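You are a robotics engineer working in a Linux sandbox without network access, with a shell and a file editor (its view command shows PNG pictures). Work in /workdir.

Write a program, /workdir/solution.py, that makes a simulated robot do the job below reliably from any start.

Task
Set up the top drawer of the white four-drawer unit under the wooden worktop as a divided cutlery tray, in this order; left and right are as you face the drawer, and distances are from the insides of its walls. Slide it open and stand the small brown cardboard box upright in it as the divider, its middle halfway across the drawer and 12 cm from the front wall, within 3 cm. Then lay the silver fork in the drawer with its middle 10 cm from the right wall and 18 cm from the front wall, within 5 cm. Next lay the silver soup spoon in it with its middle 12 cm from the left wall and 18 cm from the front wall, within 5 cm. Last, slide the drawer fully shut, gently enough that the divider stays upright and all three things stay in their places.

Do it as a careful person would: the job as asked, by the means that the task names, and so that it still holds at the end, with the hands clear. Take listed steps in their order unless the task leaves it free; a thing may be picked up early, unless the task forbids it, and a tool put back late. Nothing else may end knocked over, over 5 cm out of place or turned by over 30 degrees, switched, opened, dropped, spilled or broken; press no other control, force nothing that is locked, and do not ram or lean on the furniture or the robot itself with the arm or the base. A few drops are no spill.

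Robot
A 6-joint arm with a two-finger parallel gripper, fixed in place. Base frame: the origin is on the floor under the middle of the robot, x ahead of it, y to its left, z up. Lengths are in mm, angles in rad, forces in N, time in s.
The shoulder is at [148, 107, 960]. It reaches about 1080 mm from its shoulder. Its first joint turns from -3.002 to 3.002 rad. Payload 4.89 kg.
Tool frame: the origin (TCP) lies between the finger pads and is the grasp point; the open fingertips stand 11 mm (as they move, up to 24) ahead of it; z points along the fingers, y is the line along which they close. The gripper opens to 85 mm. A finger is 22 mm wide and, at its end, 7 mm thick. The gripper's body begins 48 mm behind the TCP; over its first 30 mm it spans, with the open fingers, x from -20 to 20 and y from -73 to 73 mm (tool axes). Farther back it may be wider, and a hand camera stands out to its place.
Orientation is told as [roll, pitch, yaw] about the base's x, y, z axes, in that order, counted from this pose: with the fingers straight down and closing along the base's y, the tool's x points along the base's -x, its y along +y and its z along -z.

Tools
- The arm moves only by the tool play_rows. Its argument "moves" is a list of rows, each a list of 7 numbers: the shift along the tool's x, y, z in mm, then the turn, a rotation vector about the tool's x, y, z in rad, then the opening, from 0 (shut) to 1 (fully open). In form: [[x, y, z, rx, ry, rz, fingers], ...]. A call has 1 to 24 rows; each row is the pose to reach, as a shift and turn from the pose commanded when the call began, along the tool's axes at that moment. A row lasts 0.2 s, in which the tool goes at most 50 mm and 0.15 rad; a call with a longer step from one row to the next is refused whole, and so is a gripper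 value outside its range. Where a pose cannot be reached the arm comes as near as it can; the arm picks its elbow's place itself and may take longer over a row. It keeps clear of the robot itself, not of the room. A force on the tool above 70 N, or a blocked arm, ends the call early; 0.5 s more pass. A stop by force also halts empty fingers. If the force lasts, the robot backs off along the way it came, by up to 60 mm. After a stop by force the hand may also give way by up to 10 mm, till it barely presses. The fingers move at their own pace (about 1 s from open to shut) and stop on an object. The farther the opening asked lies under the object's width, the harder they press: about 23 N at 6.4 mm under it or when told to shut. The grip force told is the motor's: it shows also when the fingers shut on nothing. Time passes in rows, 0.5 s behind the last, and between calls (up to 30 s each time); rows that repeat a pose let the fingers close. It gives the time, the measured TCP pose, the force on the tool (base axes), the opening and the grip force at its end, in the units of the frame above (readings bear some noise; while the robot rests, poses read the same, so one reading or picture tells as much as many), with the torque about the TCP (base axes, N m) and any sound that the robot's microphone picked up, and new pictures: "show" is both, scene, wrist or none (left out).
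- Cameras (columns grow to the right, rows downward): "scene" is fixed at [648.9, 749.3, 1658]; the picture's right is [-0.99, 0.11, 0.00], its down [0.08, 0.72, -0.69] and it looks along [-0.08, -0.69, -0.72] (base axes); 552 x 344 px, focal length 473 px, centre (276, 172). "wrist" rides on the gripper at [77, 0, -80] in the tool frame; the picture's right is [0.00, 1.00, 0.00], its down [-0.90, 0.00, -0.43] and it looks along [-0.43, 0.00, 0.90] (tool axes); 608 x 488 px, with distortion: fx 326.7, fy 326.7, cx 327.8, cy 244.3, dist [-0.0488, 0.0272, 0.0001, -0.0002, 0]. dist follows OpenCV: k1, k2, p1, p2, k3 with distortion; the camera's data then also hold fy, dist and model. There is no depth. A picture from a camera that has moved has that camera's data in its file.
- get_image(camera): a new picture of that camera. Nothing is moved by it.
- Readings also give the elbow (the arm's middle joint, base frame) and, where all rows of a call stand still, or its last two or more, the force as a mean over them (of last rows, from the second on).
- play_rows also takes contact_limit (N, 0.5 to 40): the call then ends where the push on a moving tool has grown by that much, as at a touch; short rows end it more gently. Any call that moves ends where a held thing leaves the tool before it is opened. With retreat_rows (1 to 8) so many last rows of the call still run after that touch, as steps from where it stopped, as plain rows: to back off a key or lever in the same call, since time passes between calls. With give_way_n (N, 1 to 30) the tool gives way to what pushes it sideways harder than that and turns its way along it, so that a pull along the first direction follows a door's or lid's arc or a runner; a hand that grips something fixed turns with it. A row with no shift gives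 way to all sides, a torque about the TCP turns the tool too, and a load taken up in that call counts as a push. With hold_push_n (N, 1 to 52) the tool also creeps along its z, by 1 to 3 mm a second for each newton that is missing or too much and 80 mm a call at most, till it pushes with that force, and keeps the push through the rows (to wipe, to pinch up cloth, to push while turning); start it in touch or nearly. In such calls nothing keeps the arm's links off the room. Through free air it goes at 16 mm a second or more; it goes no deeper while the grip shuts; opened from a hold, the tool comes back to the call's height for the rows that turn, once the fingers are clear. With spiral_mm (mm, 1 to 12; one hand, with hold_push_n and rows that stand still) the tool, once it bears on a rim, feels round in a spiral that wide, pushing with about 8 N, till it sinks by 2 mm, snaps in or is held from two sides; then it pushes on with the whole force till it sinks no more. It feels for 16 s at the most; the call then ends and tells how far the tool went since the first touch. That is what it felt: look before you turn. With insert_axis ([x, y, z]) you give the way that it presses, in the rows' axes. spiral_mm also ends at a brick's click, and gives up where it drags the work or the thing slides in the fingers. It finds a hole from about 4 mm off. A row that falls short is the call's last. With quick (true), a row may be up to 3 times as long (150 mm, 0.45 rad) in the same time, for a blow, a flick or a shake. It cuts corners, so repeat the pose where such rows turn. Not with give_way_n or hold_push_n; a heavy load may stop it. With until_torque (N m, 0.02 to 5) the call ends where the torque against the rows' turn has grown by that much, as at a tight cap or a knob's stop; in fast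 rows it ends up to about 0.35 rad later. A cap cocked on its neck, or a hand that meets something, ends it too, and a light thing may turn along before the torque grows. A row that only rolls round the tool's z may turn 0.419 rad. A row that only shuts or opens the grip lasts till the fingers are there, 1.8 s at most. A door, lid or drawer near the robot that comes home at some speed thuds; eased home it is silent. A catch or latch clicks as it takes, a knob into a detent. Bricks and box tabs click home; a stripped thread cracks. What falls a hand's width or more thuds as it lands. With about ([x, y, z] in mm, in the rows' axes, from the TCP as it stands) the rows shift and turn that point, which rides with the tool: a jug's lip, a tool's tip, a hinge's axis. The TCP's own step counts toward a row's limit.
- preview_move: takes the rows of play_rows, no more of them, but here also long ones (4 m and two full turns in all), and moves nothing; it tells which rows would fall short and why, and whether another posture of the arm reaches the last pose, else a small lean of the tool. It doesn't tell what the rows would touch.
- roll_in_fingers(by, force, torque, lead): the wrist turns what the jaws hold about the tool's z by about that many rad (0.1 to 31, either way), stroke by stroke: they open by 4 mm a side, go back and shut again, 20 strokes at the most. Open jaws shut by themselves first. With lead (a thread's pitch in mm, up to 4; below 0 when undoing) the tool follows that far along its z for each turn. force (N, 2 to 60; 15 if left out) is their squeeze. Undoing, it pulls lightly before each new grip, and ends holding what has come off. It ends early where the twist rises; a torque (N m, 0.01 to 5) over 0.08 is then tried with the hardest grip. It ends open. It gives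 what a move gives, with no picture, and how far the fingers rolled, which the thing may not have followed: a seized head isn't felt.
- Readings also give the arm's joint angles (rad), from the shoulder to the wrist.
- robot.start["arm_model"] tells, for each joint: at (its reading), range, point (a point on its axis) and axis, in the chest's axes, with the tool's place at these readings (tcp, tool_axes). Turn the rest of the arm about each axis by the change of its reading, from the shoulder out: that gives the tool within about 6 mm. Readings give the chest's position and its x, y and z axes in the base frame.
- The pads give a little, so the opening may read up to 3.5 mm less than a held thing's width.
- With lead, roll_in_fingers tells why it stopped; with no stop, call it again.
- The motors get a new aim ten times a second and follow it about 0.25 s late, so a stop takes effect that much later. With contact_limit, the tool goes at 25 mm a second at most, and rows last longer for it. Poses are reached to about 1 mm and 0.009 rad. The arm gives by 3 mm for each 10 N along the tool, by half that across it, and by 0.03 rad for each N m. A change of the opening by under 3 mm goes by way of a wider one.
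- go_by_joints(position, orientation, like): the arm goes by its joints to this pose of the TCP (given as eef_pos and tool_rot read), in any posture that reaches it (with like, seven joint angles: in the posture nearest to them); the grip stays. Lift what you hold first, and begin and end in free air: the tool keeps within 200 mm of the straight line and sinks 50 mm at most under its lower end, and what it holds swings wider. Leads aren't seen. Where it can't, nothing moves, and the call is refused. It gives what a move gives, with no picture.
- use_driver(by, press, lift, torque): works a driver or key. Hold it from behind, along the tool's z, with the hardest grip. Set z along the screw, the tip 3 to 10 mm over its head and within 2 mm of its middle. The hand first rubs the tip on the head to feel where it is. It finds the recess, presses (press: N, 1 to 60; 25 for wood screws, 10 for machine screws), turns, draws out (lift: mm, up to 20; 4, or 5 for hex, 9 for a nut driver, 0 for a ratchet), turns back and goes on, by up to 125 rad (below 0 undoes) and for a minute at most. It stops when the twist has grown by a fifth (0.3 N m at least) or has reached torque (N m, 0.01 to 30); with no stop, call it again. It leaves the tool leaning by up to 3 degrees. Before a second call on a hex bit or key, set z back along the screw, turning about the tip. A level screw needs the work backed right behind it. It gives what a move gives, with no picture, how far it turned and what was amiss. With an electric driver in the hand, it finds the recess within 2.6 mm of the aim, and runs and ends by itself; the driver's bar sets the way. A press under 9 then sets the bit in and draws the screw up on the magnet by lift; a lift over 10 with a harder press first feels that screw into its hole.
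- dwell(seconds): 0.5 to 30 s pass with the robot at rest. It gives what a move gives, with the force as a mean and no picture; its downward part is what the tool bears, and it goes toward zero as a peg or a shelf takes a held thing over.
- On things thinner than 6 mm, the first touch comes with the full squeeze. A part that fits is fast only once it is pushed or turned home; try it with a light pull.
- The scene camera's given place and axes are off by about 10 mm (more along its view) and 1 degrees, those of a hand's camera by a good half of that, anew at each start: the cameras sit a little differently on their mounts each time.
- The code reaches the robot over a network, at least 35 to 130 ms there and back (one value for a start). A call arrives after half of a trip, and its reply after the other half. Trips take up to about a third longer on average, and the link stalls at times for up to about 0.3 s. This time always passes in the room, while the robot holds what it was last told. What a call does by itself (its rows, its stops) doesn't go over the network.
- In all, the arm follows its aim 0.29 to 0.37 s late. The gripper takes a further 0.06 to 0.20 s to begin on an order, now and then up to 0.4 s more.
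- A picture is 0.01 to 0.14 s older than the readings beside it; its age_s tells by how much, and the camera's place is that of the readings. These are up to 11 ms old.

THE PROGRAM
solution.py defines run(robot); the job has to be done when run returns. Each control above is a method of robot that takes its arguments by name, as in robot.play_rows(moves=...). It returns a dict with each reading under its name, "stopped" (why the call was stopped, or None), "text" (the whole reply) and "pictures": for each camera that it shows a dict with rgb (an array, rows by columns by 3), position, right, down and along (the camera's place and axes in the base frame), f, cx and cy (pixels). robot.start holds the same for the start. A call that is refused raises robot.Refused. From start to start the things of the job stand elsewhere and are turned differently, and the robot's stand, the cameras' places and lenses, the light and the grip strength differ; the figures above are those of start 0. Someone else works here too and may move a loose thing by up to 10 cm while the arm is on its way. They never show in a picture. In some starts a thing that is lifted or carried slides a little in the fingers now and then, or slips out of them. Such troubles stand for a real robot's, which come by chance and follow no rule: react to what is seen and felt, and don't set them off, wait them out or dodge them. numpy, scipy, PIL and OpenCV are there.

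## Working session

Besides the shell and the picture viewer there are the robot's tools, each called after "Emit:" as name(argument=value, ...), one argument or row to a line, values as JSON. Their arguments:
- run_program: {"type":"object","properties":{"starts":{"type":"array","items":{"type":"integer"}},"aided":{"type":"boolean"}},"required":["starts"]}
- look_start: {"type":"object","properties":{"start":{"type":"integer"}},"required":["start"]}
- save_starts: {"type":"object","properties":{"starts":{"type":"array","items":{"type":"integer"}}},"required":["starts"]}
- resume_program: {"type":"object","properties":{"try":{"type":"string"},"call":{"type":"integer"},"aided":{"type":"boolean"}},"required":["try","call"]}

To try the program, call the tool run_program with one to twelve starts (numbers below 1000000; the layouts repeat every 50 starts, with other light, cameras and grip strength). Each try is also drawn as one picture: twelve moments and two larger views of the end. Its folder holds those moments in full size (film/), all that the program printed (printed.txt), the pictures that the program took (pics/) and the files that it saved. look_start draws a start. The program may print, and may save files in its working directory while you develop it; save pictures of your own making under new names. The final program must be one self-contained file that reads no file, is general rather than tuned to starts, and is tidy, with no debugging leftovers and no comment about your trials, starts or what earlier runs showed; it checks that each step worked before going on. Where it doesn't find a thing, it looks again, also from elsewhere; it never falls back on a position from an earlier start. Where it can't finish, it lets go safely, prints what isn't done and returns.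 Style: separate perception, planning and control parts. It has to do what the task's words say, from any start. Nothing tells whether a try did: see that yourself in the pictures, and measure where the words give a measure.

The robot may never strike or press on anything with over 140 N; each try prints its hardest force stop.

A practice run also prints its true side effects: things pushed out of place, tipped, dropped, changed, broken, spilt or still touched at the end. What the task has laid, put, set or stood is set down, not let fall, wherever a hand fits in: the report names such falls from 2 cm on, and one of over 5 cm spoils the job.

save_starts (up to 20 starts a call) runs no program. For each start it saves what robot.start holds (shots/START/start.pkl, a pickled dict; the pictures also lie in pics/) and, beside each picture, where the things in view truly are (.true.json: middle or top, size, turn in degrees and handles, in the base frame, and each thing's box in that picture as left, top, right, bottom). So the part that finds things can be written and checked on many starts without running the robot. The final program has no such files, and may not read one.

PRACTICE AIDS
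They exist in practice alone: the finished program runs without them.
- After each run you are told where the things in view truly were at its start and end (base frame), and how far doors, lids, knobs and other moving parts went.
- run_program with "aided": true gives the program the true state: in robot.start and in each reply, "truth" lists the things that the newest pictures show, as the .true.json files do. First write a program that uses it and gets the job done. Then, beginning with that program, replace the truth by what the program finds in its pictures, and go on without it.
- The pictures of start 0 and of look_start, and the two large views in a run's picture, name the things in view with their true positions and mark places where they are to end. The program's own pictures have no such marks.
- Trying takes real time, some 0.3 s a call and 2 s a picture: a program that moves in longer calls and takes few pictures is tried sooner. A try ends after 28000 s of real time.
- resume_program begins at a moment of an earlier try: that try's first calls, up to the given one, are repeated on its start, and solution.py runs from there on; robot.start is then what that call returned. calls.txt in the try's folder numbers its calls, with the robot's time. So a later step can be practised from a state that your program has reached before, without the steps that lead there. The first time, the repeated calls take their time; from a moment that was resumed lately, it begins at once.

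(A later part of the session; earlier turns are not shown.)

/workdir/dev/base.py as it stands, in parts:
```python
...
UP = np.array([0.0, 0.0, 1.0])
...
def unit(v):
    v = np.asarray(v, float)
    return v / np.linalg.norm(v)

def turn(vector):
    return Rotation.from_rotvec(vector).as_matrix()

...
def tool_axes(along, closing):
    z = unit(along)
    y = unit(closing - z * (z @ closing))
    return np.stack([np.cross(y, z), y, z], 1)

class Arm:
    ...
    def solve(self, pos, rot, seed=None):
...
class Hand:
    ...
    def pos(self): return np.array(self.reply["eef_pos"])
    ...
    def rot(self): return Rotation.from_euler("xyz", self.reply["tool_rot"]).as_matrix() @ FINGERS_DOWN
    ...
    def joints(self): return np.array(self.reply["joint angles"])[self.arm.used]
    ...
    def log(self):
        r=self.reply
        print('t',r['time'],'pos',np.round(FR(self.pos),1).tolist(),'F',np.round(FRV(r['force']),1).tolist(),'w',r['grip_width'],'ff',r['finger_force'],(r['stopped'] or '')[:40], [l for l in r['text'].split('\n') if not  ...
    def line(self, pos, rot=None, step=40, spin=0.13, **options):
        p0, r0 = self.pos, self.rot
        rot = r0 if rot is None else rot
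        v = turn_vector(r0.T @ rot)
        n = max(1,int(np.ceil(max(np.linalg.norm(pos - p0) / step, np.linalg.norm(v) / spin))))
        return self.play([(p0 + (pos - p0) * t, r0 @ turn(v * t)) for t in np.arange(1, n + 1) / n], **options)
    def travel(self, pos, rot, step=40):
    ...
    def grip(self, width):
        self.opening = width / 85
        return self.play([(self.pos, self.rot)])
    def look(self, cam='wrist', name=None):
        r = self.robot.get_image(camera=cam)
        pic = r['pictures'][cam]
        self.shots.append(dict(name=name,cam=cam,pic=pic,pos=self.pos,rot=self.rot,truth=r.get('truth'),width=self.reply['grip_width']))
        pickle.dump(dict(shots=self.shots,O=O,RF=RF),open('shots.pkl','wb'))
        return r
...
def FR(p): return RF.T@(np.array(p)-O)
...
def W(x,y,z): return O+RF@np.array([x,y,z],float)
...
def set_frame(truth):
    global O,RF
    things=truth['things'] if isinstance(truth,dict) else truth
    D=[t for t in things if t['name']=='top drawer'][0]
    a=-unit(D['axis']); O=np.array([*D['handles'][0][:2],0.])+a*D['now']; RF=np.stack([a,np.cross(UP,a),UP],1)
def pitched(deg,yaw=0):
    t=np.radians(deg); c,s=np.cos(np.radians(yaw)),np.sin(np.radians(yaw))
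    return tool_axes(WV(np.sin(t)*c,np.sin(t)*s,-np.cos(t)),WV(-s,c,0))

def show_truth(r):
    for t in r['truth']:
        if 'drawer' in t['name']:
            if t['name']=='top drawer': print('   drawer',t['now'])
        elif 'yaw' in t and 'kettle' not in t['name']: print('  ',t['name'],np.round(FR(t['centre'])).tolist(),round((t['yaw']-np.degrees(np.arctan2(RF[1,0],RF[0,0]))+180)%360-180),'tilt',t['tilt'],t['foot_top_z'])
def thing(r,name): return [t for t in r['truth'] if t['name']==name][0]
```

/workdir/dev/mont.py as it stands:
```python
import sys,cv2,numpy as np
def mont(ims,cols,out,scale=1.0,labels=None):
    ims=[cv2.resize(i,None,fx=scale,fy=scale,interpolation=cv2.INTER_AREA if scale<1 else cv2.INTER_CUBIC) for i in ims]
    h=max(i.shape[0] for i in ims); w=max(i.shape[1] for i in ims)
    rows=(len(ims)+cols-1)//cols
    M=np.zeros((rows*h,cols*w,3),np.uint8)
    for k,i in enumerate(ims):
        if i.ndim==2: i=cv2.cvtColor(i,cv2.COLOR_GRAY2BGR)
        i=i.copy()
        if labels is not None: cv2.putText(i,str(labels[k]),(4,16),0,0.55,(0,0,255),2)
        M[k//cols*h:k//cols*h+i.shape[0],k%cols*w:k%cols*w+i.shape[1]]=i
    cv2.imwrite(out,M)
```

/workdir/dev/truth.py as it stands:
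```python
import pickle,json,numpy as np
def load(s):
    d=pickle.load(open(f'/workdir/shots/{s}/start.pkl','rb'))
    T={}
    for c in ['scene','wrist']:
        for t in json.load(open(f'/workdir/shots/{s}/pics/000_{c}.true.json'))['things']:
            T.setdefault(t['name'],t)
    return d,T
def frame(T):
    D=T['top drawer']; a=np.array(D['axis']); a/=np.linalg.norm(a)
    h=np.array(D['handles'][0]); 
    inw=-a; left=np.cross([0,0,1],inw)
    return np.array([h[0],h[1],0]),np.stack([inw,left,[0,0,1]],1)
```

```bash
cd /workdir; grep PROBE runs/008_start1/printed.txt; grep -n "calls\|resum" runs/008_start1/printed.txt | head; head -5 runs/008_start1/printed.txt | cut -c1-150; python3 -c "
import sys,glob; sys.path.insert(0,'dev')
from mont import *
F=sorted(glob.glob('runs/008_start1/pics/*scene.png'))[-6:]
mont([cv2.imread(f)[0:200,60:400] for f in F],3,'view/a.png',1.6,[f.split('/')[-1] for f in F])
"; sed -n '125,156p' runs/007_start1/calls.txt | tr '\n' ';'
```

```text
PROBE 20 low 26.2 expected 26.3 [-0.65  0.82  1.06  2.22  1.5  -0.2 ]
PROBE 30 low 26.0 expected 26.3 [-0.66  0.78  1.23  2.52  1.46 -0.19]
PROBE 35 low 25.8 expected 26.0 [-0.66  0.76  1.31  2.67  1.44 -0.19]
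PROBE 40 low 25.3 expected 25.5 [-0.67  0.76  1.37  2.83  1.42 -0.18]
PROBE 45 low 24.8 expected 24.7 [-0.67  0.77  1.42  2.96  1.41 -0.17]
PROBE 50 low 23.7 expected 23.9 [-0.68  0.79  1.45  3.11  1.39 -0.16]
PROBE 45 roll 29.6 expected 30.8 [-0.67  0.77  1.42  2.96  1.4   1.4 ]
PROBE 35 roll 29.8 expected 30.8 [-0.66  0.76  1.3   2.66  1.44  1.38]
PROBE 20 roll 28.5 expected 29.2 [-0.65  0.82  1.06  2.23  1.5   1.37]
PROBE 30 flip 26.0 expected 26.3 [-0.66  0.78  1.23  2.51  1.46  2.95]
PROBE 40 flip 25.3 expected 25.5 [-0.67  0.77  1.37  2.82  1.42  2.96]
PROBE 45 flip 24.5 expected 24.7 [-0.67  0.78  1.41  2.96  1.4   2.97]
PROBE 50 flip 23.8 expected 23.9 [-0.68  0.79  1.46  3.11  1.39  2.98]
PROBE 55 flip 22.7 expected 22.8 [-0.68  0.82  1.48  3.26  1.37  3.  ]
t 209.4 pos [-207.3, -67.5, 1239.6] F [-0.3, 0.1, -0.4] w 25.5 ff 0.1  
t 212.6 pos [171.3, -83.0, 999.1] F [-0.1, -0.1, 0.1] w 25.5 ff 0.0  
t 213.5 pos [170.2, -80.5, 964.9] F [0.6, -0.4, 0.4] w 25.5 ff 0.1  
t 215.8 pos [170.1, -79.5, 936.2] F [-0.3, 0.1, 0.9] w 25.5 ff 0.1 stopped in row 2: the force on the tool  
PROBE 20 low 26.2 expected 26.3 [-0.65  0.82  1.06  2.22  1.5  -0.2 ]
125 176.4 s play_rows;126 178.1 s play_rows;127 178.2 s get_image;128 179.6 s play_rows;129 179.7 s get_image;130 181.5 s play_rows;131 181.6 s get_image;132 185.0 s play_rows;133 186.2 s play_rows;134 186.3 s get_image;135 187.7 s play_rows;136 189.2 s play_rows;137 190.1 s play_rows;138 190.2 s get_image;139 191.8 s play_rows;140 191.9 s get_image;141 192.1 s get_image;142 193.5 s play_rows;143 193.6 s get_image;144 197.3 s play_rows;145 197.4 s get_image;146 199.4 s play_rows;147 200.3 s play_rows;148 201.9 s play_rows;149 202.0 s get_image;150 203.4 s play_rows;151 203.5 s get_image;152 205.3 s play_rows;153 205.4 s get_image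;154 207.1 s play_rows;155 208.8 s play_rows;156 209.0 s get_image;
```

View /workdir/view/a.png

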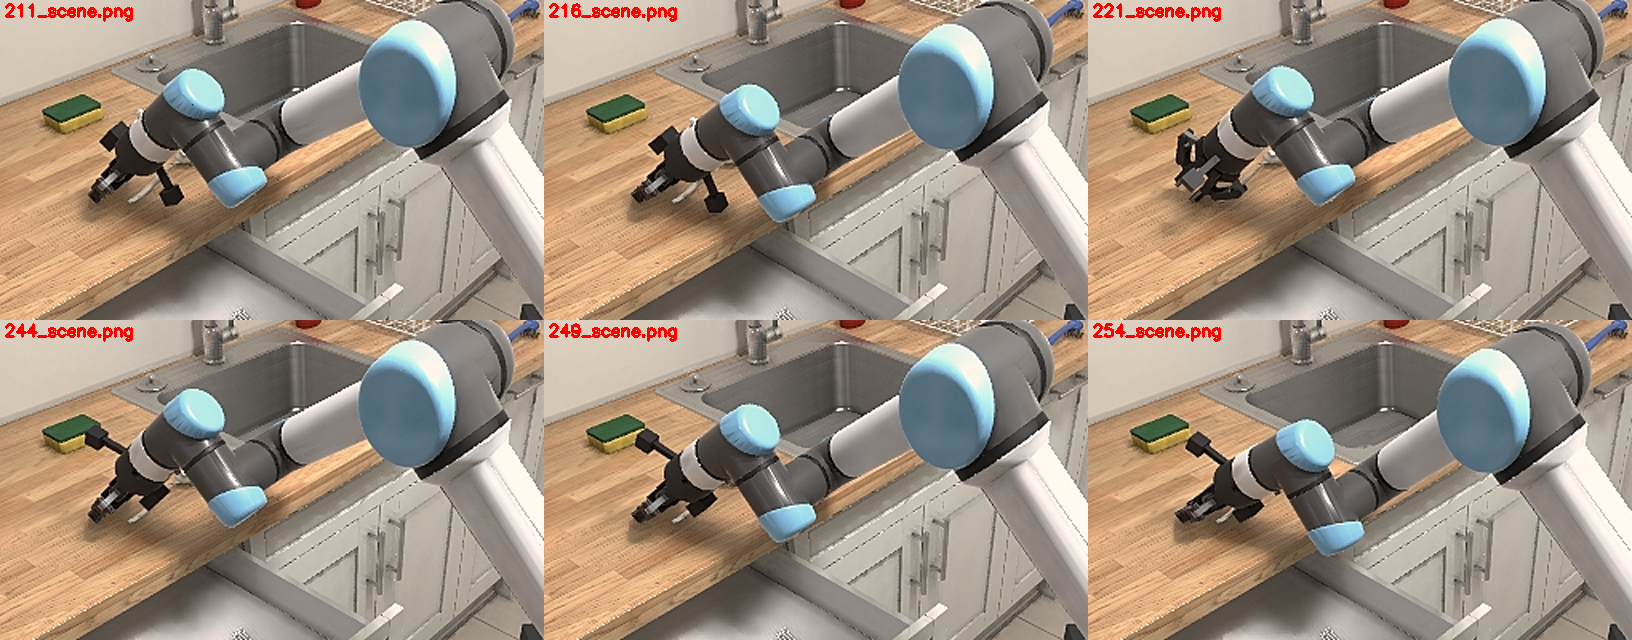

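```bash
cd /workdir
cat > dev/exp5.py <<'E'
def leaning(u,pitch,roll,out,sign):
    u=u if u@out>0 else -u
    n=np.cross(UP,u); n=n if n@out>0 else -n
    p,r=np.radians(pitch),np.radians(roll)
    y=n*np.cos(r)+UP*np.sin(r); d=n*np.sin(r)-UP*np.cos(r)
    return tool_axes(d*np.cos(p)+u*np.sin(p),sign*y)
def info(h,name):
    r=h.look(); t=thing(r,name); show_truth(dict(truth=[t]))
    c=np.array(t['centre']); u=np.array([np.cos(np.radians(t['yaw'])),np.sin(np.radians(t['yaw'])),0])
    out=(c-h.arm.base)*[1,1,0]; print('   r',round(np.linalg.norm(out)),'ang',round(np.degrees(np.arccos(abs(u@unit(out))))))
    return c,u,unit(out)
def low(R,w):
    return max(-(R@[sx*11,sy*(w/2+7),24 if w<30 else 21 if w<50 else 18])[2] for sx in (1,-1) for sy in (1,-1))
def run(robot):
    set_frame(robot.start['truth'])
    h=Hand(robot)
    h.travel(W(-150,-120,1130),pitched(15))
    c,u,out=info(h,'stock cube box')
    g=c+UP*20
    for roll in range(0,50,5):
        o=[(abs(q[5]),R) for s in (1,-1) for R in [leaning(u,0,roll,out,s)] for q in [h.arm.solve(g,R)] if q is not None and h.arm.solve(g-R[:,2]*60,R) is not None]
        if o: break
    R=min(o,key=lambda a:a[0])[1]; print('BOX roll',roll)
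    h.grip(70); h.travel(g-R[:,2]*90,R); h.line(g,contact_limit=3); info(h,'stock cube box'); h.grip(0); info(h,'stock cube box'); h.look('scene')
    h.line(h.pos+UP*25-out*25,step=12); info(h,'stock cube box')
    Rv=tool_axes(-UP,R[:,1]); p=W(30,-200,1020)
    for k in range(20):
        if h.arm.solve(p,Rv) is not None: break
        p=p-out*20
    h.travel(p,Rv); info(h,'stock cube box')
    h.travel(W(-250,-400,1020),Rv); h.grip(85)
    for name in ('fork','soup spoon'):
        h.travel(W(-150,-120,1130),pitched(15))
        c,u,out=info(h,name)
        if np.linalg.norm((c-h.arm.base)[:2])>985:
            n=np.cross(UP,u); n=n if n@out>0 else -n
            done=False
            for th in range(30,56,5):
                for s in (1,-1):
                    R=tool_axes(n*np.sin(np.radians(th))-UP*np.cos(np.radians(th)),s*u)
                    if R[2,0]<0 and th>40: continue
                    corner=R@[-11*np.sign(R[2,0]),0,21]
                    p=c+n*(12+12*np.tan(np.radians(th))); p[2]=911; p=p-corner
                    if h.arm.solve(p-UP*5,R) is not None and h.arm.solve(p-R[:,2]*40+UP*15,R) is not None: done=True; break
                if done: break
            print('RAKE',done,th,s)
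            if not done: continue
            h.grip(50); h.travel(p-R[:,2]*90+UP*25,R); h.line(p-R[:,2]*40+UP*15); h.line(p+UP*8); h.line(p-UP*5,contact_limit=2.5); h.line(h.pos+UP*2)
            h.look('scene'); info(h,name)
            d=min(120,FR(c)[0]-50)
            h.line(h.pos-n*d,step=10); info(h,name); h.line(h.pos+n*15); h.line(h.pos+UP*80-R[:,2]*20); c,u,out=info(h,name)
        for roll in (15,20,25,30,35,40):
            o=[(abs(q[5]-h.joints[5]),R) for s in (1,-1) for R in [leaning(u,0,roll,out,s)] for q in [h.arm.solve(c+UP*15-R[:,2]*10,R)] if q is not None]
            if not o: continue
            R=min(o,key=lambda a:a[0])[1]; w=24
            g=c.copy(); g[2]=915; g=g-R[:,2]*20; g[2]=910+low(R,w)
            print('ROLL',roll)
            h.grip(w); h.travel(g-R[:,2]*50+UP*5,R); h.line(g+UP*8); h.line(g-UP*5,contact_limit=2.5)
            p0=h.pos+UP*0.5; rows=[]
            for ww in np.linspace(w,6,7)[1:]:
                rows+=[[*(h.rot.T@(p0-h.pos-UP*(low(R,w)-low(R,ww)))),0,0,0,ww/85]]
            h.reply=robot.play_rows(moves=[list(map(float,r)) for r in rows]); h.log(); h.opening=6/85
            h.grip(0); z0=h.pos[2]
            h.line(h.pos+UP*25-out*10,step=12); info(h,name)
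            Rv=leaning(u,0,15,out,1); Rv=Rv if Rv[:,1]@R[:,1]>0 else leaning(u,0,15,out,-1)
            h.line(h.pos,Rv); info(h,name)
            h.line(h.pos-UP*40,contact_limit=2.5); h.line(h.pos+UP*2); h.grip(22); h.line(h.pos-h.rot[:,2]*70); c,u,out=info(h,name)
E
cat dev/base.py dev/exp5.py > solution.py
```

```text
(no output)
```

Emit:
run_program(
  starts=[12,14,30],
  aided=true,
)

```text
start 12: the program ran to its end; ended at 67 s after 49 calls; force stops 0; side effects: stock cubes on the floor; soup spoon on the floor; soup spoon was dropped, not set down; stock cubes was dropped, not set down; stock cube box was let fall 95 cm into its place; soup spoon was let fall 86 cm into its place; picture: runs/009_start12/film.png
truly, at the start (base frame, mm): top drawer middle [606.0, 946.0, 778.0], slid to 0.0 (shut 0.0, open 475.0); stock cube box middle [558.0, 798.0, 946.0], turned -45.0 degrees; fork middle [607.0, 897.0, 921.0], turned -30.0 degrees; soup spoon middle [658.0, 642.0, 919.0], turned -129.0 degrees
truly, at the end (base frame, mm): top drawer middle [606.0, 946.0, 778.0], slid to 0.0 (shut 0.0, open 475.0); stock cube box middle [537.0, 316.0, 36.0], turned -29.0 degrees; fork middle [607.0, 897.0, 921.0], turned -30.0 degrees; soup spoon middle [528.0, 509.0, 9.0], turned 44.0 degrees; sponge middle [890.0, 949.0, 926.0]; kettle switch middle [602.0, 1086.0, 948.0], turned to 0.0 degrees (shut 0.0, open 14.0)
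truly, parts that move: top drawer slides from 0 (shut) to 475 (open) mm: 0 at the start, 0 to 0 on the way, 0 at the end; kettle switch turns from 0 (shut) to 14 (open) degrees: 0 at the start, 0 to 0 on the way, 0 at the end; second drawer slides from 0 (shut) to 475 (open) mm: 0 at the start, 0 to 0 on the way, 0 at the end
0 [910.0, 932.0]
   r 1051 ang 89
RAKE False 55 -1
t 25.0 pos [-150.8, -120.6, 1130.6] F [-0.2, 0.6, -0.4] w 85.2 ff 0.0  
   soup spoon [67.0, -252.0, 919.0] -174 tilt 0 [910.0, 928.0]
   r 877 ang 4
ROLL 15
t 26.9 pos [-150.9, -120.5, 1130.6] F [1.1, -0.0, -0.1] w 23.8 ff 0.1  
t 29.2 pos [64.3, -236.0, 990.4] F [0.0, -0.6, 0.8] w 23.8 ff 0.0  
t 30.2 pos [67.0, -248.0, 948.4] F [0.1, -0.4, 1.0] w 23.8 ff 0.0  
t 31.6 pos [66.5, -247.0, 937.5] F [0.4, -0.3, -0.1] w 23.8 ff 0.1 stopped in row 1: the force on the tool  
t 33.9 pos [67.6, -245.2, 935.7] F [-0.8, -0.4, 2.9] w 7.3 ff 5.5  
t 39.6 pos [67.7, -245.2, 935.7] F [-0.4, 0.1, 2.9] w 7.3 ff 5.5  
t 40.8 pos [58.2, -245.7, 958.7] F [0.4, 0.7, -0.5] w 7.3 ff 6.1  
   soup spoon [59.0, -251.0, 941.0] -172 tilt 19 [909.0, 972.0]
   r 869 ang 6
t 41.7 pos [58.3, -245.9, 958.7] F [0.4, -0.1, -0.4] w 7.3 ff 5.2  
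   soup spoon [59.0, -251.0, 940.0] -170 tilt 22 [902.0, 978.0]
   r 869 ang 8
t 43.7 pos [58.9, -245.0, 935.5] F [-0.1, 0.1, 0.0] w 7.3 ff 5.5 stopped in row 1: the force on the tool  
t 44.6 pos [59.0, -245.0, 937.9] F [0.6, -0.4, -1.1] w 7.3 ff 5.7  
t 45.8 pos [59.0, -245.0, 937.9] F [-0.5, 0.5, 0.3] w 21.7 ff 0.1  
t 46.9 pos [55.1, -226.9, 1004.8] F [0.1, -0.3, 0.4] w 21.7 ff 0.0  
   soup spoon [59.0, -250.0, 919.0] -173 tilt 17 [903.0, 936.0]
   r 870 ang 5
ROLL 20
t 48.4 pos [54.8, -227.2, 1004.8] F [-0.1, 0.6, 0.9] w 24.0 ff 0.2  
t 49.2 pos [56.6, -226.3, 991.5] F [0.6, 0.1, -0.4] w 24.0 ff 0.0  
t 50.3 pos [59.0, -244.2, 945.2] F [-0.2, -0.2, 0.5] w 24.0 ff 0.0  
t 51.5 pos [58.1, -244.1, 938.1] F [0.1, -0.1, 1.2] w 23.6 ff 0.1 stopped in row 1: the force on the tool  
t 54.0 pos [59.5, -244.0, 937.2] F [-0.1, 0.4, -0.9] w 7.6 ff 5.6  
t 59.8 pos [59.5, -244.0, 937.2] F [0.4, -0.7, -0.1] w 7.6 ff 5.4  
t 61.1 pos [49.9, -244.6, 962.5] F [0.8, 0.0, 0.2] w 7.6 ff 5.4  
   soup spoon [50.0, -251.0, 944.0] -173 tilt 17 [922.0, 966.0]
   r 860 ang 5
t 62.1 pos [49.6, -244.7, 962.6] F [0.4, 0.4, -0.4] w 7.6 ff 5.4  
   soup spoon [50.0, -250.0, 941.0] -171 tilt 16 [910.0, 973.0]
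   r 861 ang 7
t 64.2 pos [49.1, -245.2, 936.3] F [-0.6, -0.3, -0.3] w 7.6 ff 5.6 stopped in row 1: the force on the tool  
t 65.0 pos [48.5, -244.1, 939.5] F [-0.6, -0.1, -0.4] w 7.6 ff 5.7  
t 66.3 pos [48.5, -244.1, 939.5] F [0.4, 0.1, -0.3] w 21.5 ff 0.0  ['heard: thud']
t 67.3 pos [46.0, -226.8, 1004.3] F [-0.2, 0.5, -1.1] w 21.5 ff 0.0  
   soup spoon [-119.0, -255.0, 9.0] -1 tilt 17 [-7.0, 26.0]
   r 691 ang 3

start 14: the program ran to its end; ended at 155 s after 122 calls; force stops 0; side effects: stock cubes tipped; stock cubes on the floor; stock cubes was dropped, not set down; picture: runs/009_start14/film.png
truly, at the start (base frame, mm): top drawer middle [641.0, 911.0, 778.0], slid to 0.0 (shut 0.0, open 475.0); stock cube box middle [675.0, 803.0, 946.0], turned -45.0 degrees; fork middle [548.0, 777.0, 921.0], turned 4.0 degrees; soup spoon middle [772.0, 704.0, 919.0], turned 2.0 degrees
truly, at the end (base frame, mm): top drawer middle [641.0, 911.0, 778.0], slid to 0.0 (shut 0.0, open 475.0); fork middle [518.0, 730.0, 910.0], turned -4.0 degrees; soup spoon middle [786.0, 580.0, 919.0], turned 34.0 degrees; sponge middle [965.0, 873.0, 926.0]
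truly, parts that move: top drawer slides from 0 (shut) to 475 (open) mm: 0 at the start, 0 to 0 on the way, 0 at the end; kettle switch turns from 0 (shut) to 14 (open) degrees: 0 at the start, 0 to 0 on the way, 0 at the end; kettle lid turns from 0 (shut) to 82 (open) degrees: -0 at the start, -0 to -0 on the way, -0 at the end; second drawer slides from 0 (shut) to 475 (open) mm: 0 at the start, 0 to 0 on the way, 0 at the end
-49.8, 943.7] F [-0.6, 0.6, 0.9] w 2.7 ff 25.0  
t 118.2 pos [16.5, -49.8, 943.7] F [0.4, 0.6, -0.5] w 21.7 ff 0.0  
t 119.4 pos [3.7, -62.4, 1012.9] F [0.4, 0.5, -0.3] w 21.7 ff 0.1  
   fork [26.0, -43.0, 916.0] -46 tilt 108 [892.0, 940.0]
   r 857 ang 59
ROLL 40
t 120.9 pos [3.8, -62.4, 1012.7] F [0.9, 1.2, -0.9] w 24.0 ff 0.1  
t 122.4 pos [-4.2, -75.2, 982.0] F [1.0, -1.3, -0.1] w 24.0 ff 0.1  
t 123.6 pos [17.0, -51.5, 949.3] F [-0.3, 0.3, -0.5] w 24.0 ff 0.1  
t 125.0 pos [16.1, -51.3, 939.6] F [0.2, -0.1, 0.7] w 24.0 ff 0.2 stopped in row 1: the force on the tool  
t 126.8 pos [16.3, -52.3, 935.6] F [-1.3, 0.4, 2.6] w 5.6 ff 1.0  
t 128.2 pos [16.1, -52.6, 934.2] F [0.2, -0.2, 0.8] w 0.1 ff 19.0 stopped in row 1: the held thing left th 
t 129.5 pos [5.8, -53.7, 958.4] F [0.4, 0.4, 0.7] w 0.1 ff 18.1  
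   fork [30.0, -40.0, 910.0] -49 tilt 174 [889.0, 932.0]
   r 862 ang 62
t 131.1 pos [6.6, -54.5, 958.7] F [-0.8, -0.1, 0.0] w 0.1 ff 18.4  
   fork [30.0, -40.0, 910.0] -49 tilt 174 [889.0, 932.0]
   r 862 ang 62
t 133.2 pos [7.1, -56.0, 934.3] F [0.1, -0.1, 0.9] w 0.1 ff 18.4 stopped in row 1: the force on the tool  
t 134.0 pos [6.8, -56.1, 936.1] F [-0.1, 0.0, 0.6] w 0.1 ff 18.7  
t 135.3 pos [6.8, -56.0, 937.1] F [1.1, 1.1, 2.0] w 21.7 ff 0.0  
t 136.3 pos [-6.6, -65.7, 1004.0] F [0.3, 0.3, -0.2] w 22.0 ff 0.0  
   fork [30.0, -40.0, 910.0] -49 tilt 174 [889.0, 932.0]
   r 862 ang 62
t 138.8 pos [-148.2, -121.1, 1128.8] F [0.6, 0.1, -0.2] w 22.0 ff 0.0  
   soup spoon [192.0, -238.0, 919.0] -43 tilt 0 [910.0, 928.0]
   r 1001 ang 43
RAKE True 45 1
t 140.3 pos [-148.2, -121.1, 1128.7] F [0.8, 0.6, 0.2] w 50.2 ff 0.0  
t 145.3 pos [155.5, -275.0, 1021.0] F [0.1, -0.0, 0.4] w 50.2 ff 0.0  
t 146.4 pos [185.3, -244.3, 978.7] F [0.2, 0.6, 0.1] w 50.2 ff 0.0  
t 147.4 pos [203.1, -228.0, 942.3] F [-0.3, -1.3, 0.1] w 50.2 ff 0.1  
t 148.8 pos [203.3, -226.9, 932.5] F [-0.1, 0.8, 1.2] w 50.2 ff 0.0 stopped in row 1: the force on the tool  
t 149.7 pos [203.6, -226.1, 934.6] F [-0.0, -0.4, -0.4] w 50.2 ff 0.0  
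   soup spoon [192.0, -238.0, 919.0] -43 tilt 0 [910.0, 928.0]
   r 1001 ang 43
t 152.9 pos [122.5, -311.3, 933.4] F [-0.8, -0.3, -0.7] w 50.2 ff 0.1  
   soup spoon [114.0, -336.0, 919.0] -11 tilt 17 [903.0, 936.0]
   r 929 ang 5
t 153.9 pos [132.7, -303.0, 933.4] F [0.4, -0.1, -1.1] w 50.2 ff 0.0  
t 155.2 pos [123.7, -312.7, 1027.0] F [0.3, 0.4, -0.6] w 50.2 ff 0.0  
   soup spoon [114.0, -336.0, 919.0] -11 tilt 17 [903.0, 936.0]
   r 929 ang 5

start 30: the program ran to its end; ended at 204 s after 166 calls; force stops 0; side effects: stock cubes tipped; stock cubes on the floor; soup spoon on the floor; stock cubes was dropped, not set down; soup spoon was dropped, not set down; stock cube box was let fall 99 cm into its place; picture: runs/009_start30/film.png
truly, at the start (base frame, mm): top drawer middle [1147.0, 241.0, 778.0], slid to 0.0 (shut 0.0, open 475.0); stock cube box middle [962.0, 36.0, 946.0], turned -90.0 degrees; fork middle [1058.0, 217.0, 921.0], turned -107.0 degrees; soup spoon middle [1070.0, -1.0, 919.0], turned 94.0 degrees
truly, at the end (base frame, mm): top drawer middle [1147.0, 241.0, 778.0], slid to 0.0 (shut 0.0, open 475.0); stock cube box middle [911.0, -156.0, 12.0], turned -84.0 degrees; fork middle [953.0, 206.0, 914.0], turned -157.0 degrees; soup spoon middle [666.0, 26.0, 20.0], turned 42.0 degrees
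truly, parts that move: top drawer slides from 0 (shut) to 475 (open) mm: 0 at the start, 0 to 0 on the way, 0 at the end; kettle switch turns from 0 (shut) to 14 (open) degrees: 0 at the start, 0 to 0 on the way, 0 at the end; second drawer slides from 0 (shut) to 475 (open) mm: 0 at the start, 0 to 0 on the way, 0 at the end; kettle lid turns from 0 (shut) to 82 (open) degrees: -0 at the start, -0 to -0 on the way, -0 at the end; third drawer slides from 0 (shut) to 475 (open) mm: 0 at the start, 0 to 0 on the way, 0 at the end
-0.2, 0.0, 0.6] w 50.1 ff 0.1  
t 161.2 pos [72.5, -249.9, 1030.5] F [0.5, 1.0, 0.3] w 50.1 ff 0.0  
   soup spoon [60.0, -283.0, 919.0] 107 tilt 17 [903.0, 936.0]
   r 903 ang 70
ROLL 15
t 162.6 pos [72.6, -250.0, 1030.5] F [0.3, 0.0, -0.4] w 23.9 ff 0.1  
t 165.7 pos [41.7, -287.3, 990.7] F [0.7, 0.2, -0.1] w 23.9 ff 0.1  
t 166.7 pos [56.2, -284.7, 946.9] F [-0.3, 0.2, 0.1] w 23.9 ff 0.1  
t 168.1 pos [54.9, -285.2, 937.6] F [0.3, 0.1, 1.0] w 23.9 ff 0.1 stopped in row 1: the force on the tool  
t 170.2 pos [54.5, -284.4, 936.2] F [-0.4, -0.3, 3.4] w 7.5 ff 4.4  
t 175.9 pos [54.4, -284.4, 936.2] F [-1.3, -0.1, 1.7] w 7.5 ff 4.1  
t 177.1 pos [44.5, -284.8, 960.3] F [0.8, -0.3, -0.2] w 7.0 ff 3.3  
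   soup spoon [48.0, -285.0, 940.0] 107 tilt 20 [901.0, 980.0]
   r 891 ang 70
t 178.1 pos [44.6, -284.7, 960.1] F [0.7, -0.1, -0.2] w 7.0 ff 4.2  
   soup spoon [48.0, -285.0, 940.0] 107 tilt 20 [901.0, 979.0]
   r 891 ang 70
t 180.0 pos [44.4, -283.6, 939.5] F [0.5, -0.1, 0.8] w 2.4 ff 28.8 stopped in row 1: the force on the tool  
t 180.8 pos [44.4, -283.6, 941.5] F [0.5, -0.7, -1.1] w 2.4 ff 28.9  
t 182.1 pos [44.4, -283.7, 941.6] F [0.1, 0.7, -0.5] w 21.9 ff 0.1  
t 183.1 pos [26.6, -289.7, 1008.9] F [0.0, -0.2, -0.2] w 21.9 ff 0.1  
   soup spoon [46.0, -285.0, 919.0] 131 tilt 13 [904.0, 934.0]
   r 889 ang 46
ROLL 20
t 184.7 pos [26.7, -290.0, 1009.5] F [0.6, 0.4, -0.1] w 23.9 ff 0.0  
t 186.2 pos [28.9, -299.3, 990.1] F [0.1, 0.8, 0.0] w 23.9 ff 0.1  
t 187.2 pos [39.8, -289.6, 948.0] F [0.3, 0.6, 0.2] w 23.9 ff 0.1  
t 188.6 pos [40.9, -289.2, 938.1] F [0.6, -0.6, 1.0] w 23.9 ff 0.0 stopped in row 1: the force on the tool  
t 190.6 pos [40.9, -289.9, 936.2] F [1.1, -0.4, 0.9] w 7.6 ff 4.8  
t 196.3 pos [40.8, -289.8, 936.1] F [0.2, 0.3, 1.1] w 7.6 ff 4.4  
t 197.5 pos [30.9, -289.5, 959.4] F [-0.1, 0.5, -0.1] w 7.6 ff 4.7  
   soup spoon [37.0, -286.0, 940.0] 126 tilt 23 [899.0, 981.0]
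   r 880 ang 51
t 198.5 pos [30.2, -289.4, 960.3] F [-0.2, 0.5, 0.4] w 7.6 ff 4.7  
   soup spoon [35.0, -287.0, 940.0] 127 tilt 20 [900.0, 979.0]
   r 878 ang 50
t 200.6 pos [29.7, -289.5, 935.7] F [-0.1, 0.2, -0.1] w 7.6 ff 4.6 stopped in row 1: the force on the tool  
t 201.4 pos [30.1, -290.4, 937.5] F [-1.3, 0.3, 0.3] w 7.6 ff 5.1  
t 202.7 pos [30.1, -290.4, 937.5] F [-0.2, -0.3, 0.7] w 22.0 ff 0.3  
t 203.7 pos [16.0, -301.8, 1005.4] F [0.1, -0.3, 0.1] w 22.0 ff 0.2  ['heard: thud']
   soup spoon [-210.0, -233.0, 20.0] 20 tilt 119 [-14.0, 53.0]
   r 632 ang 19
```

```bash
cd /workdir; for s in 12 14 30; do echo == $s; python3 - <<E
L=open('runs/009_start$s/printed.txt').read().split('\n')
out=[];last=''
for l in L:
    if l.startswith('t '): last=l.split(' F ')[1].split('] ')[1][:16]; continue
    if l.startswith('   r '): out[-1]+=l; continue
    out.append(l.replace('stock cube ','').replace('soup ','').replace('.0','')+('  | '+last.strip() if l.startswith('  ') else ''))
print('\n'.join(out[:6] if $s==12 else out[:34]))
E
done
```

```text
== 12
   box [107, -71, 946] -90 tilt 0 [910, 982]  | w 85.0 ff 0.0   r 941 ang 77
BOX roll 15
   box [107, -71, 946] -90 tilt 0 [910, 982]  | w 70.3 ff 0.1   r 941 ang 77
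   box [114, -71, 948] -90 tilt 15 [910, 986]  | w 23.5 ff 37.2   r 948 ang 77
   box [88, -77, 971] -90 tilt 15 [933, 1009]  | w 23.5 ff 38.0   r 921 ang 77
   box [30, -197, 999] -90 tilt 0 [963, 1036]  | w 23.5 ff 38.1   r 844 ang 84
== 14
   box [193, -100, 946] -90 tilt 0 [910, 982]  | w 85.3 ff 0.0   r 1012 ang 82
BOX roll 30
   box [193, -100, 946] -90 tilt 0 [910, 982]  | w 70.5 ff 0.2   r 1012 ang 82
   box [204, -99, 947] -90 tilt 31 [910, 984]  | w 23.6 ff 29.8   r 1022 ang 82
   box [181, -102, 970] -90 tilt 31 [932, 1007]  | w 23.6 ff 30.0   r 999 ang 82
   box [31, -199, 997] -90 tilt 0 [960, 1033]  | w 23.6 ff 30.0   r 841 ang 88
   fork [85, -28, 921] -41 tilt 0 [910, 932]  | w 85.4 ff 0.0   r 918 ang 54
ROLL 15
   fork [76, -30, 943] -42 tilt 1 [931, 955]  | w 7.7 ff 3.9   r 908 ang 55
   fork [76, -30, 943] -42 tilt 1 [931, 955]  | w 7.7 ff 4.1   r 908 ang 55
   fork [74, -30, 921] -43 tilt 0 [910, 932]  | w 21.8 ff 0.0   r 907 ang 56
ROLL 20
   fork [64, -33, 944] -45 tilt 4 [927, 962]  | w 7.7 ff 2.7   r 896 ang 58
   fork [62, -32, 923] -45 tilt 10 [909, 937]  | w 6.4 ff 0.5   r 894 ang 58
   fork [57, -36, 921] -39 tilt 0 [910, 932]  | w 22.0 ff 0.2   r 889 ang 52
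ROLL 25
   fork [48, -38, 944] -41 tilt 2 [929, 958]  | w 7.8 ff 4.3   r 880 ang 54
   fork [45, -41, 942] -41 tilt 12 [925, 959]  | w 7.8 ff 3.9   r 876 ang 54
   fork [42, -40, 920] -40 tilt 1 [908, 932]  | w 21.8 ff 0.1   r 874 ang 53
ROLL 30
   fork [35, -40, 943] -48 tilt 59 [920, 965]  | w 3.1 ff 25.3   r 866 ang 61
   fork [32, -45, 940] -47 tilt 74 [916, 964]  | w 3.1 ff 25.2   r 862 ang 60
   fork [36, -40, 917] -43 tilt 105 [895, 939]  | w 22.2 ff 0.1   r 867 ang 56
ROLL 35
   fork [28, -40, 942] -51 tilt 65 [920, 964]  | w 2.7 ff 24.5   r 860 ang 64
   fork [23, -45, 937] -49 tilt 84 [914, 960]  | w 2.7 ff 24.2   r 854 ang 62
   fork [26, -43, 916] -46 tilt 108 [892, 940]  | w 21.7 ff 0.1   r 857 ang 59
ROLL 40
   fork [30, -40, 910] -49 tilt 174 [889, 932]  | w 0.1 ff 18.1   r 862 ang 62
   fork [30, -40, 910] -49 tilt 174 [889, 932]  | w 0.1 ff 18.4   r 862 ang 62
   fork [30, -40, 910] -49 tilt 174 [889, 932]  | w 22.0 ff 0.0   r 862 ang 62
   spoon [192, -238, 919] -43 tilt 0 [910, 928]  | w 22.0 ff 0.0   r 1001 ang 43
RAKE True 45 1
   spoon [192, -238, 919] -43 tilt 0 [910, 928]  | w 50.2 ff 0.0   r 1001 ang 43
== 30
   box [60, -205, 946] -90 tilt 0 [910, 982]  | w 85.0 ff 0.1   r 903 ang 88
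BOX roll 10
   box [60, -205, 946] -90 tilt 0 [910, 982]  | w 70.5 ff 0.0   r 903 ang 88
   box [64, -205, 947] -90 tilt 9 [910, 985]  | w 23.7 ff 35.0   r 907 ang 88
   box [39, -205, 971] -90 tilt 9 [934, 1009]  | w 23.7 ff 34.9   r 882 ang 88
   box [11, -201, 1000] -90 tilt 1 [964, 1036]  | w 23.7 ff 34.8   r 854 ang 87
   fork [156, -24, 921] -107 tilt 0 [910, 932]  | w 85.2 ff 0.1   r 1021 ang 61
RAKE True 45 1
   fork [156, -24, 921] -107 tilt 0 [910, 932]  | w 50.6 ff 0.1   r 1021 ang 61
   fork [65, 3, 921] -113 tilt 0 [910, 932]  | w 50.6 ff 0.0   r 939 ang 52
   fork [65, 3, 921] -113 tilt 0 [910, 932]  | w 50.6 ff 0.0   r 939 ang 52
ROLL 15
   fork [56, 1, 946] -114 tilt 0 [935, 957]  | w 7.6 ff 25.3   r 930 ang 51
   fork [56, 1, 946] -114 tilt 1 [934, 957]  | w 7.6 ff 25.0   r 930 ang 51
   fork [56, 1, 921] -114 tilt 0 [910, 932]  | w 22.4 ff 0.0   r 930 ang 51
ROLL 20
   fork [49, -3, 940] -114 tilt 67 [903, 976]  | w 3.1 ff 29.9   r 922 ang 51
   fork [47, -2, 939] -116 tilt 73 [904, 974]  | w 3.1 ff 30.0   r 921 ang 49
   fork [53, -5, 919] -119 tilt 99 [900, 938]  | w 22.0 ff 0.0   r 926 ang 46
ROLL 25
   fork [44, -8, 947] -126 tilt 65 [927, 967]  | w 3.2 ff 29.9   r 916 ang 39
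   fork [41, -6, 946] -125 tilt 75 [925, 967]  | w 3.2 ff 29.6   r 914 ang 40
   fork [46, -9, 919] -123 tilt 99 [900, 938]  | w 22.0 ff 0.1   r 918 ang 42
ROLL 30
   fork [37, -12, 946] -130 tilt 61 [926, 966]  | w 3.1 ff 29.9   r 908 ang 35
   fork [33, -8, 944] -129 tilt 75 [925, 964]  | w 3.1 ff 29.4   r 905 ang 36
   fork [41, -21, 914] -139 tilt 171 [888, 941]  | w 22.2 ff 0.1   r 910 ang 27
ROLL 35
   fork [44, -24, 914] -141 tilt 171 [888, 940]  | w 0.0 ff 28.7   r 912 ang 25
   fork [44, -24, 914] -141 tilt 171 [888, 940]  | w 0.0 ff 28.9   r 912 ang 25
   fork [45, -25, 914] -143 tilt 171 [888, 941]  | w 22.1 ff 0.0   r 913 ang 23
ROLL 40
   fork [48, -30, 913] -148 tilt 174 [892, 934]  | w 0.0 ff 28.0 st   r 915 ang 19
   fork [48, -30, 914] -148 tilt 172 [889, 939]  | w 0.0 ff 28.4   r 915 ang 19
```

```bash
cd /workdir
cat > dev/reach2.py <<'E'
import sys; sys.path.insert(0,'/workdir/dev')
from truth import *; from base import *
for s in range(50):
    d,T=load(s); A=Arm(d); out=[]
    for n in ['fork','soup spoon']:
        t=T[n]; c=np.array(t['centre']); yaw=np.radians(t['yaw']); u=np.array([np.cos(yaw),np.sin(yaw),0])
        c[2]=911
        rad=(c-A.base)*[1,1,0]; r=np.linalg.norm(rad); rad/=r
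        if u@rad<0:u=-u
        ang=np.degrees(np.arccos(u@rad)); sg=np.sign(np.cross(u,rad)[2])
        if r<900: continue
        res=[]
        for maxp in (25,35,45,52):
            best=None
            for mis in list(range(0,int(ang)+5,5)):
                v=turn(UP*sg*np.radians(mis))@u; p=np.radians(maxp)
                R=tool_axes(v*np.sin(p)-UP*np.cos(p),np.cross(UP,v))
                g=c-R@[11,0,24]+v*0
                if A.solve(g,R) is not None: best=mis;break
            res.append(best)
        if res[0]!=0: out.append(f'{n[:5]} r={r:4.0f} ang={ang:2.0f} {res}')
    if out: print(s,' | '.join(out))
E
python3 dev/reach2.py
```

```text
5 soup  r=1007 ang=77 [None, 40, 30, 25]
6 soup  r=1036 ang=46 [None, 30, 10, 0]
7 soup  r=1038 ang= 8 [None, 0, 0, 0]
8 fork r=1029 ang=80 [None, 55, 40, 30]
9 fork r= 989 ang=86 [60, 35, 30, 25] | soup  r=1013 ang=42 [None, 5, 0, 0]
11 fork r= 928 ang=86 [15, 15, 10, 10]
12 fork r=1051 ang=89 [None, None, 65, 55]
14 soup  r=1001 ang=43 [35, 0, 0, 0]
17 soup  r=1029 ang= 6 [None, 0, 0, 0]
18 soup  r=1007 ang=15 [None, 0, 0, 0]
21 soup  r=1015 ang=46 [None, 15, 0, 0]
22 fork r= 933 ang=77 [10, 5, 0, 0] | soup  r= 996 ang=59 [40, 15, 5, 5]
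23 soup  r= 981 ang=78 [45, 25, 20, 15]
24 soup  r= 944 ang=88 [30, 20, 15, 15]
27 soup  r=1016 ang=73 [None, 40, 25, 20]
30 fork r=1021 ang=61 [None, 30, 15, 10] | soup  r=1010 ang=86 [None, 50, 40, 35]
31 fork r=1011 ang=66 [None, 30, 15, 10]
35 soup  r=1003 ang=85 [85, 45, 35, 30]
36 fork r= 919 ang=82 [10, 5, 5, 5]
40 soup  r= 991 ang=69 [40, 20, 10, 10]
42 soup  r= 998 ang=54 [40, 10, 0, 0]
43 soup  r=1045 ang=72 [None, None, 40, 30]
48 soup  r= 942 ang=80 [20, 10, 5, 5]
49 fork r=1005 ang=34 [None, 0, 0, 0] | soup  r=1029 ang=84 [None, 60, 40, 35]
```

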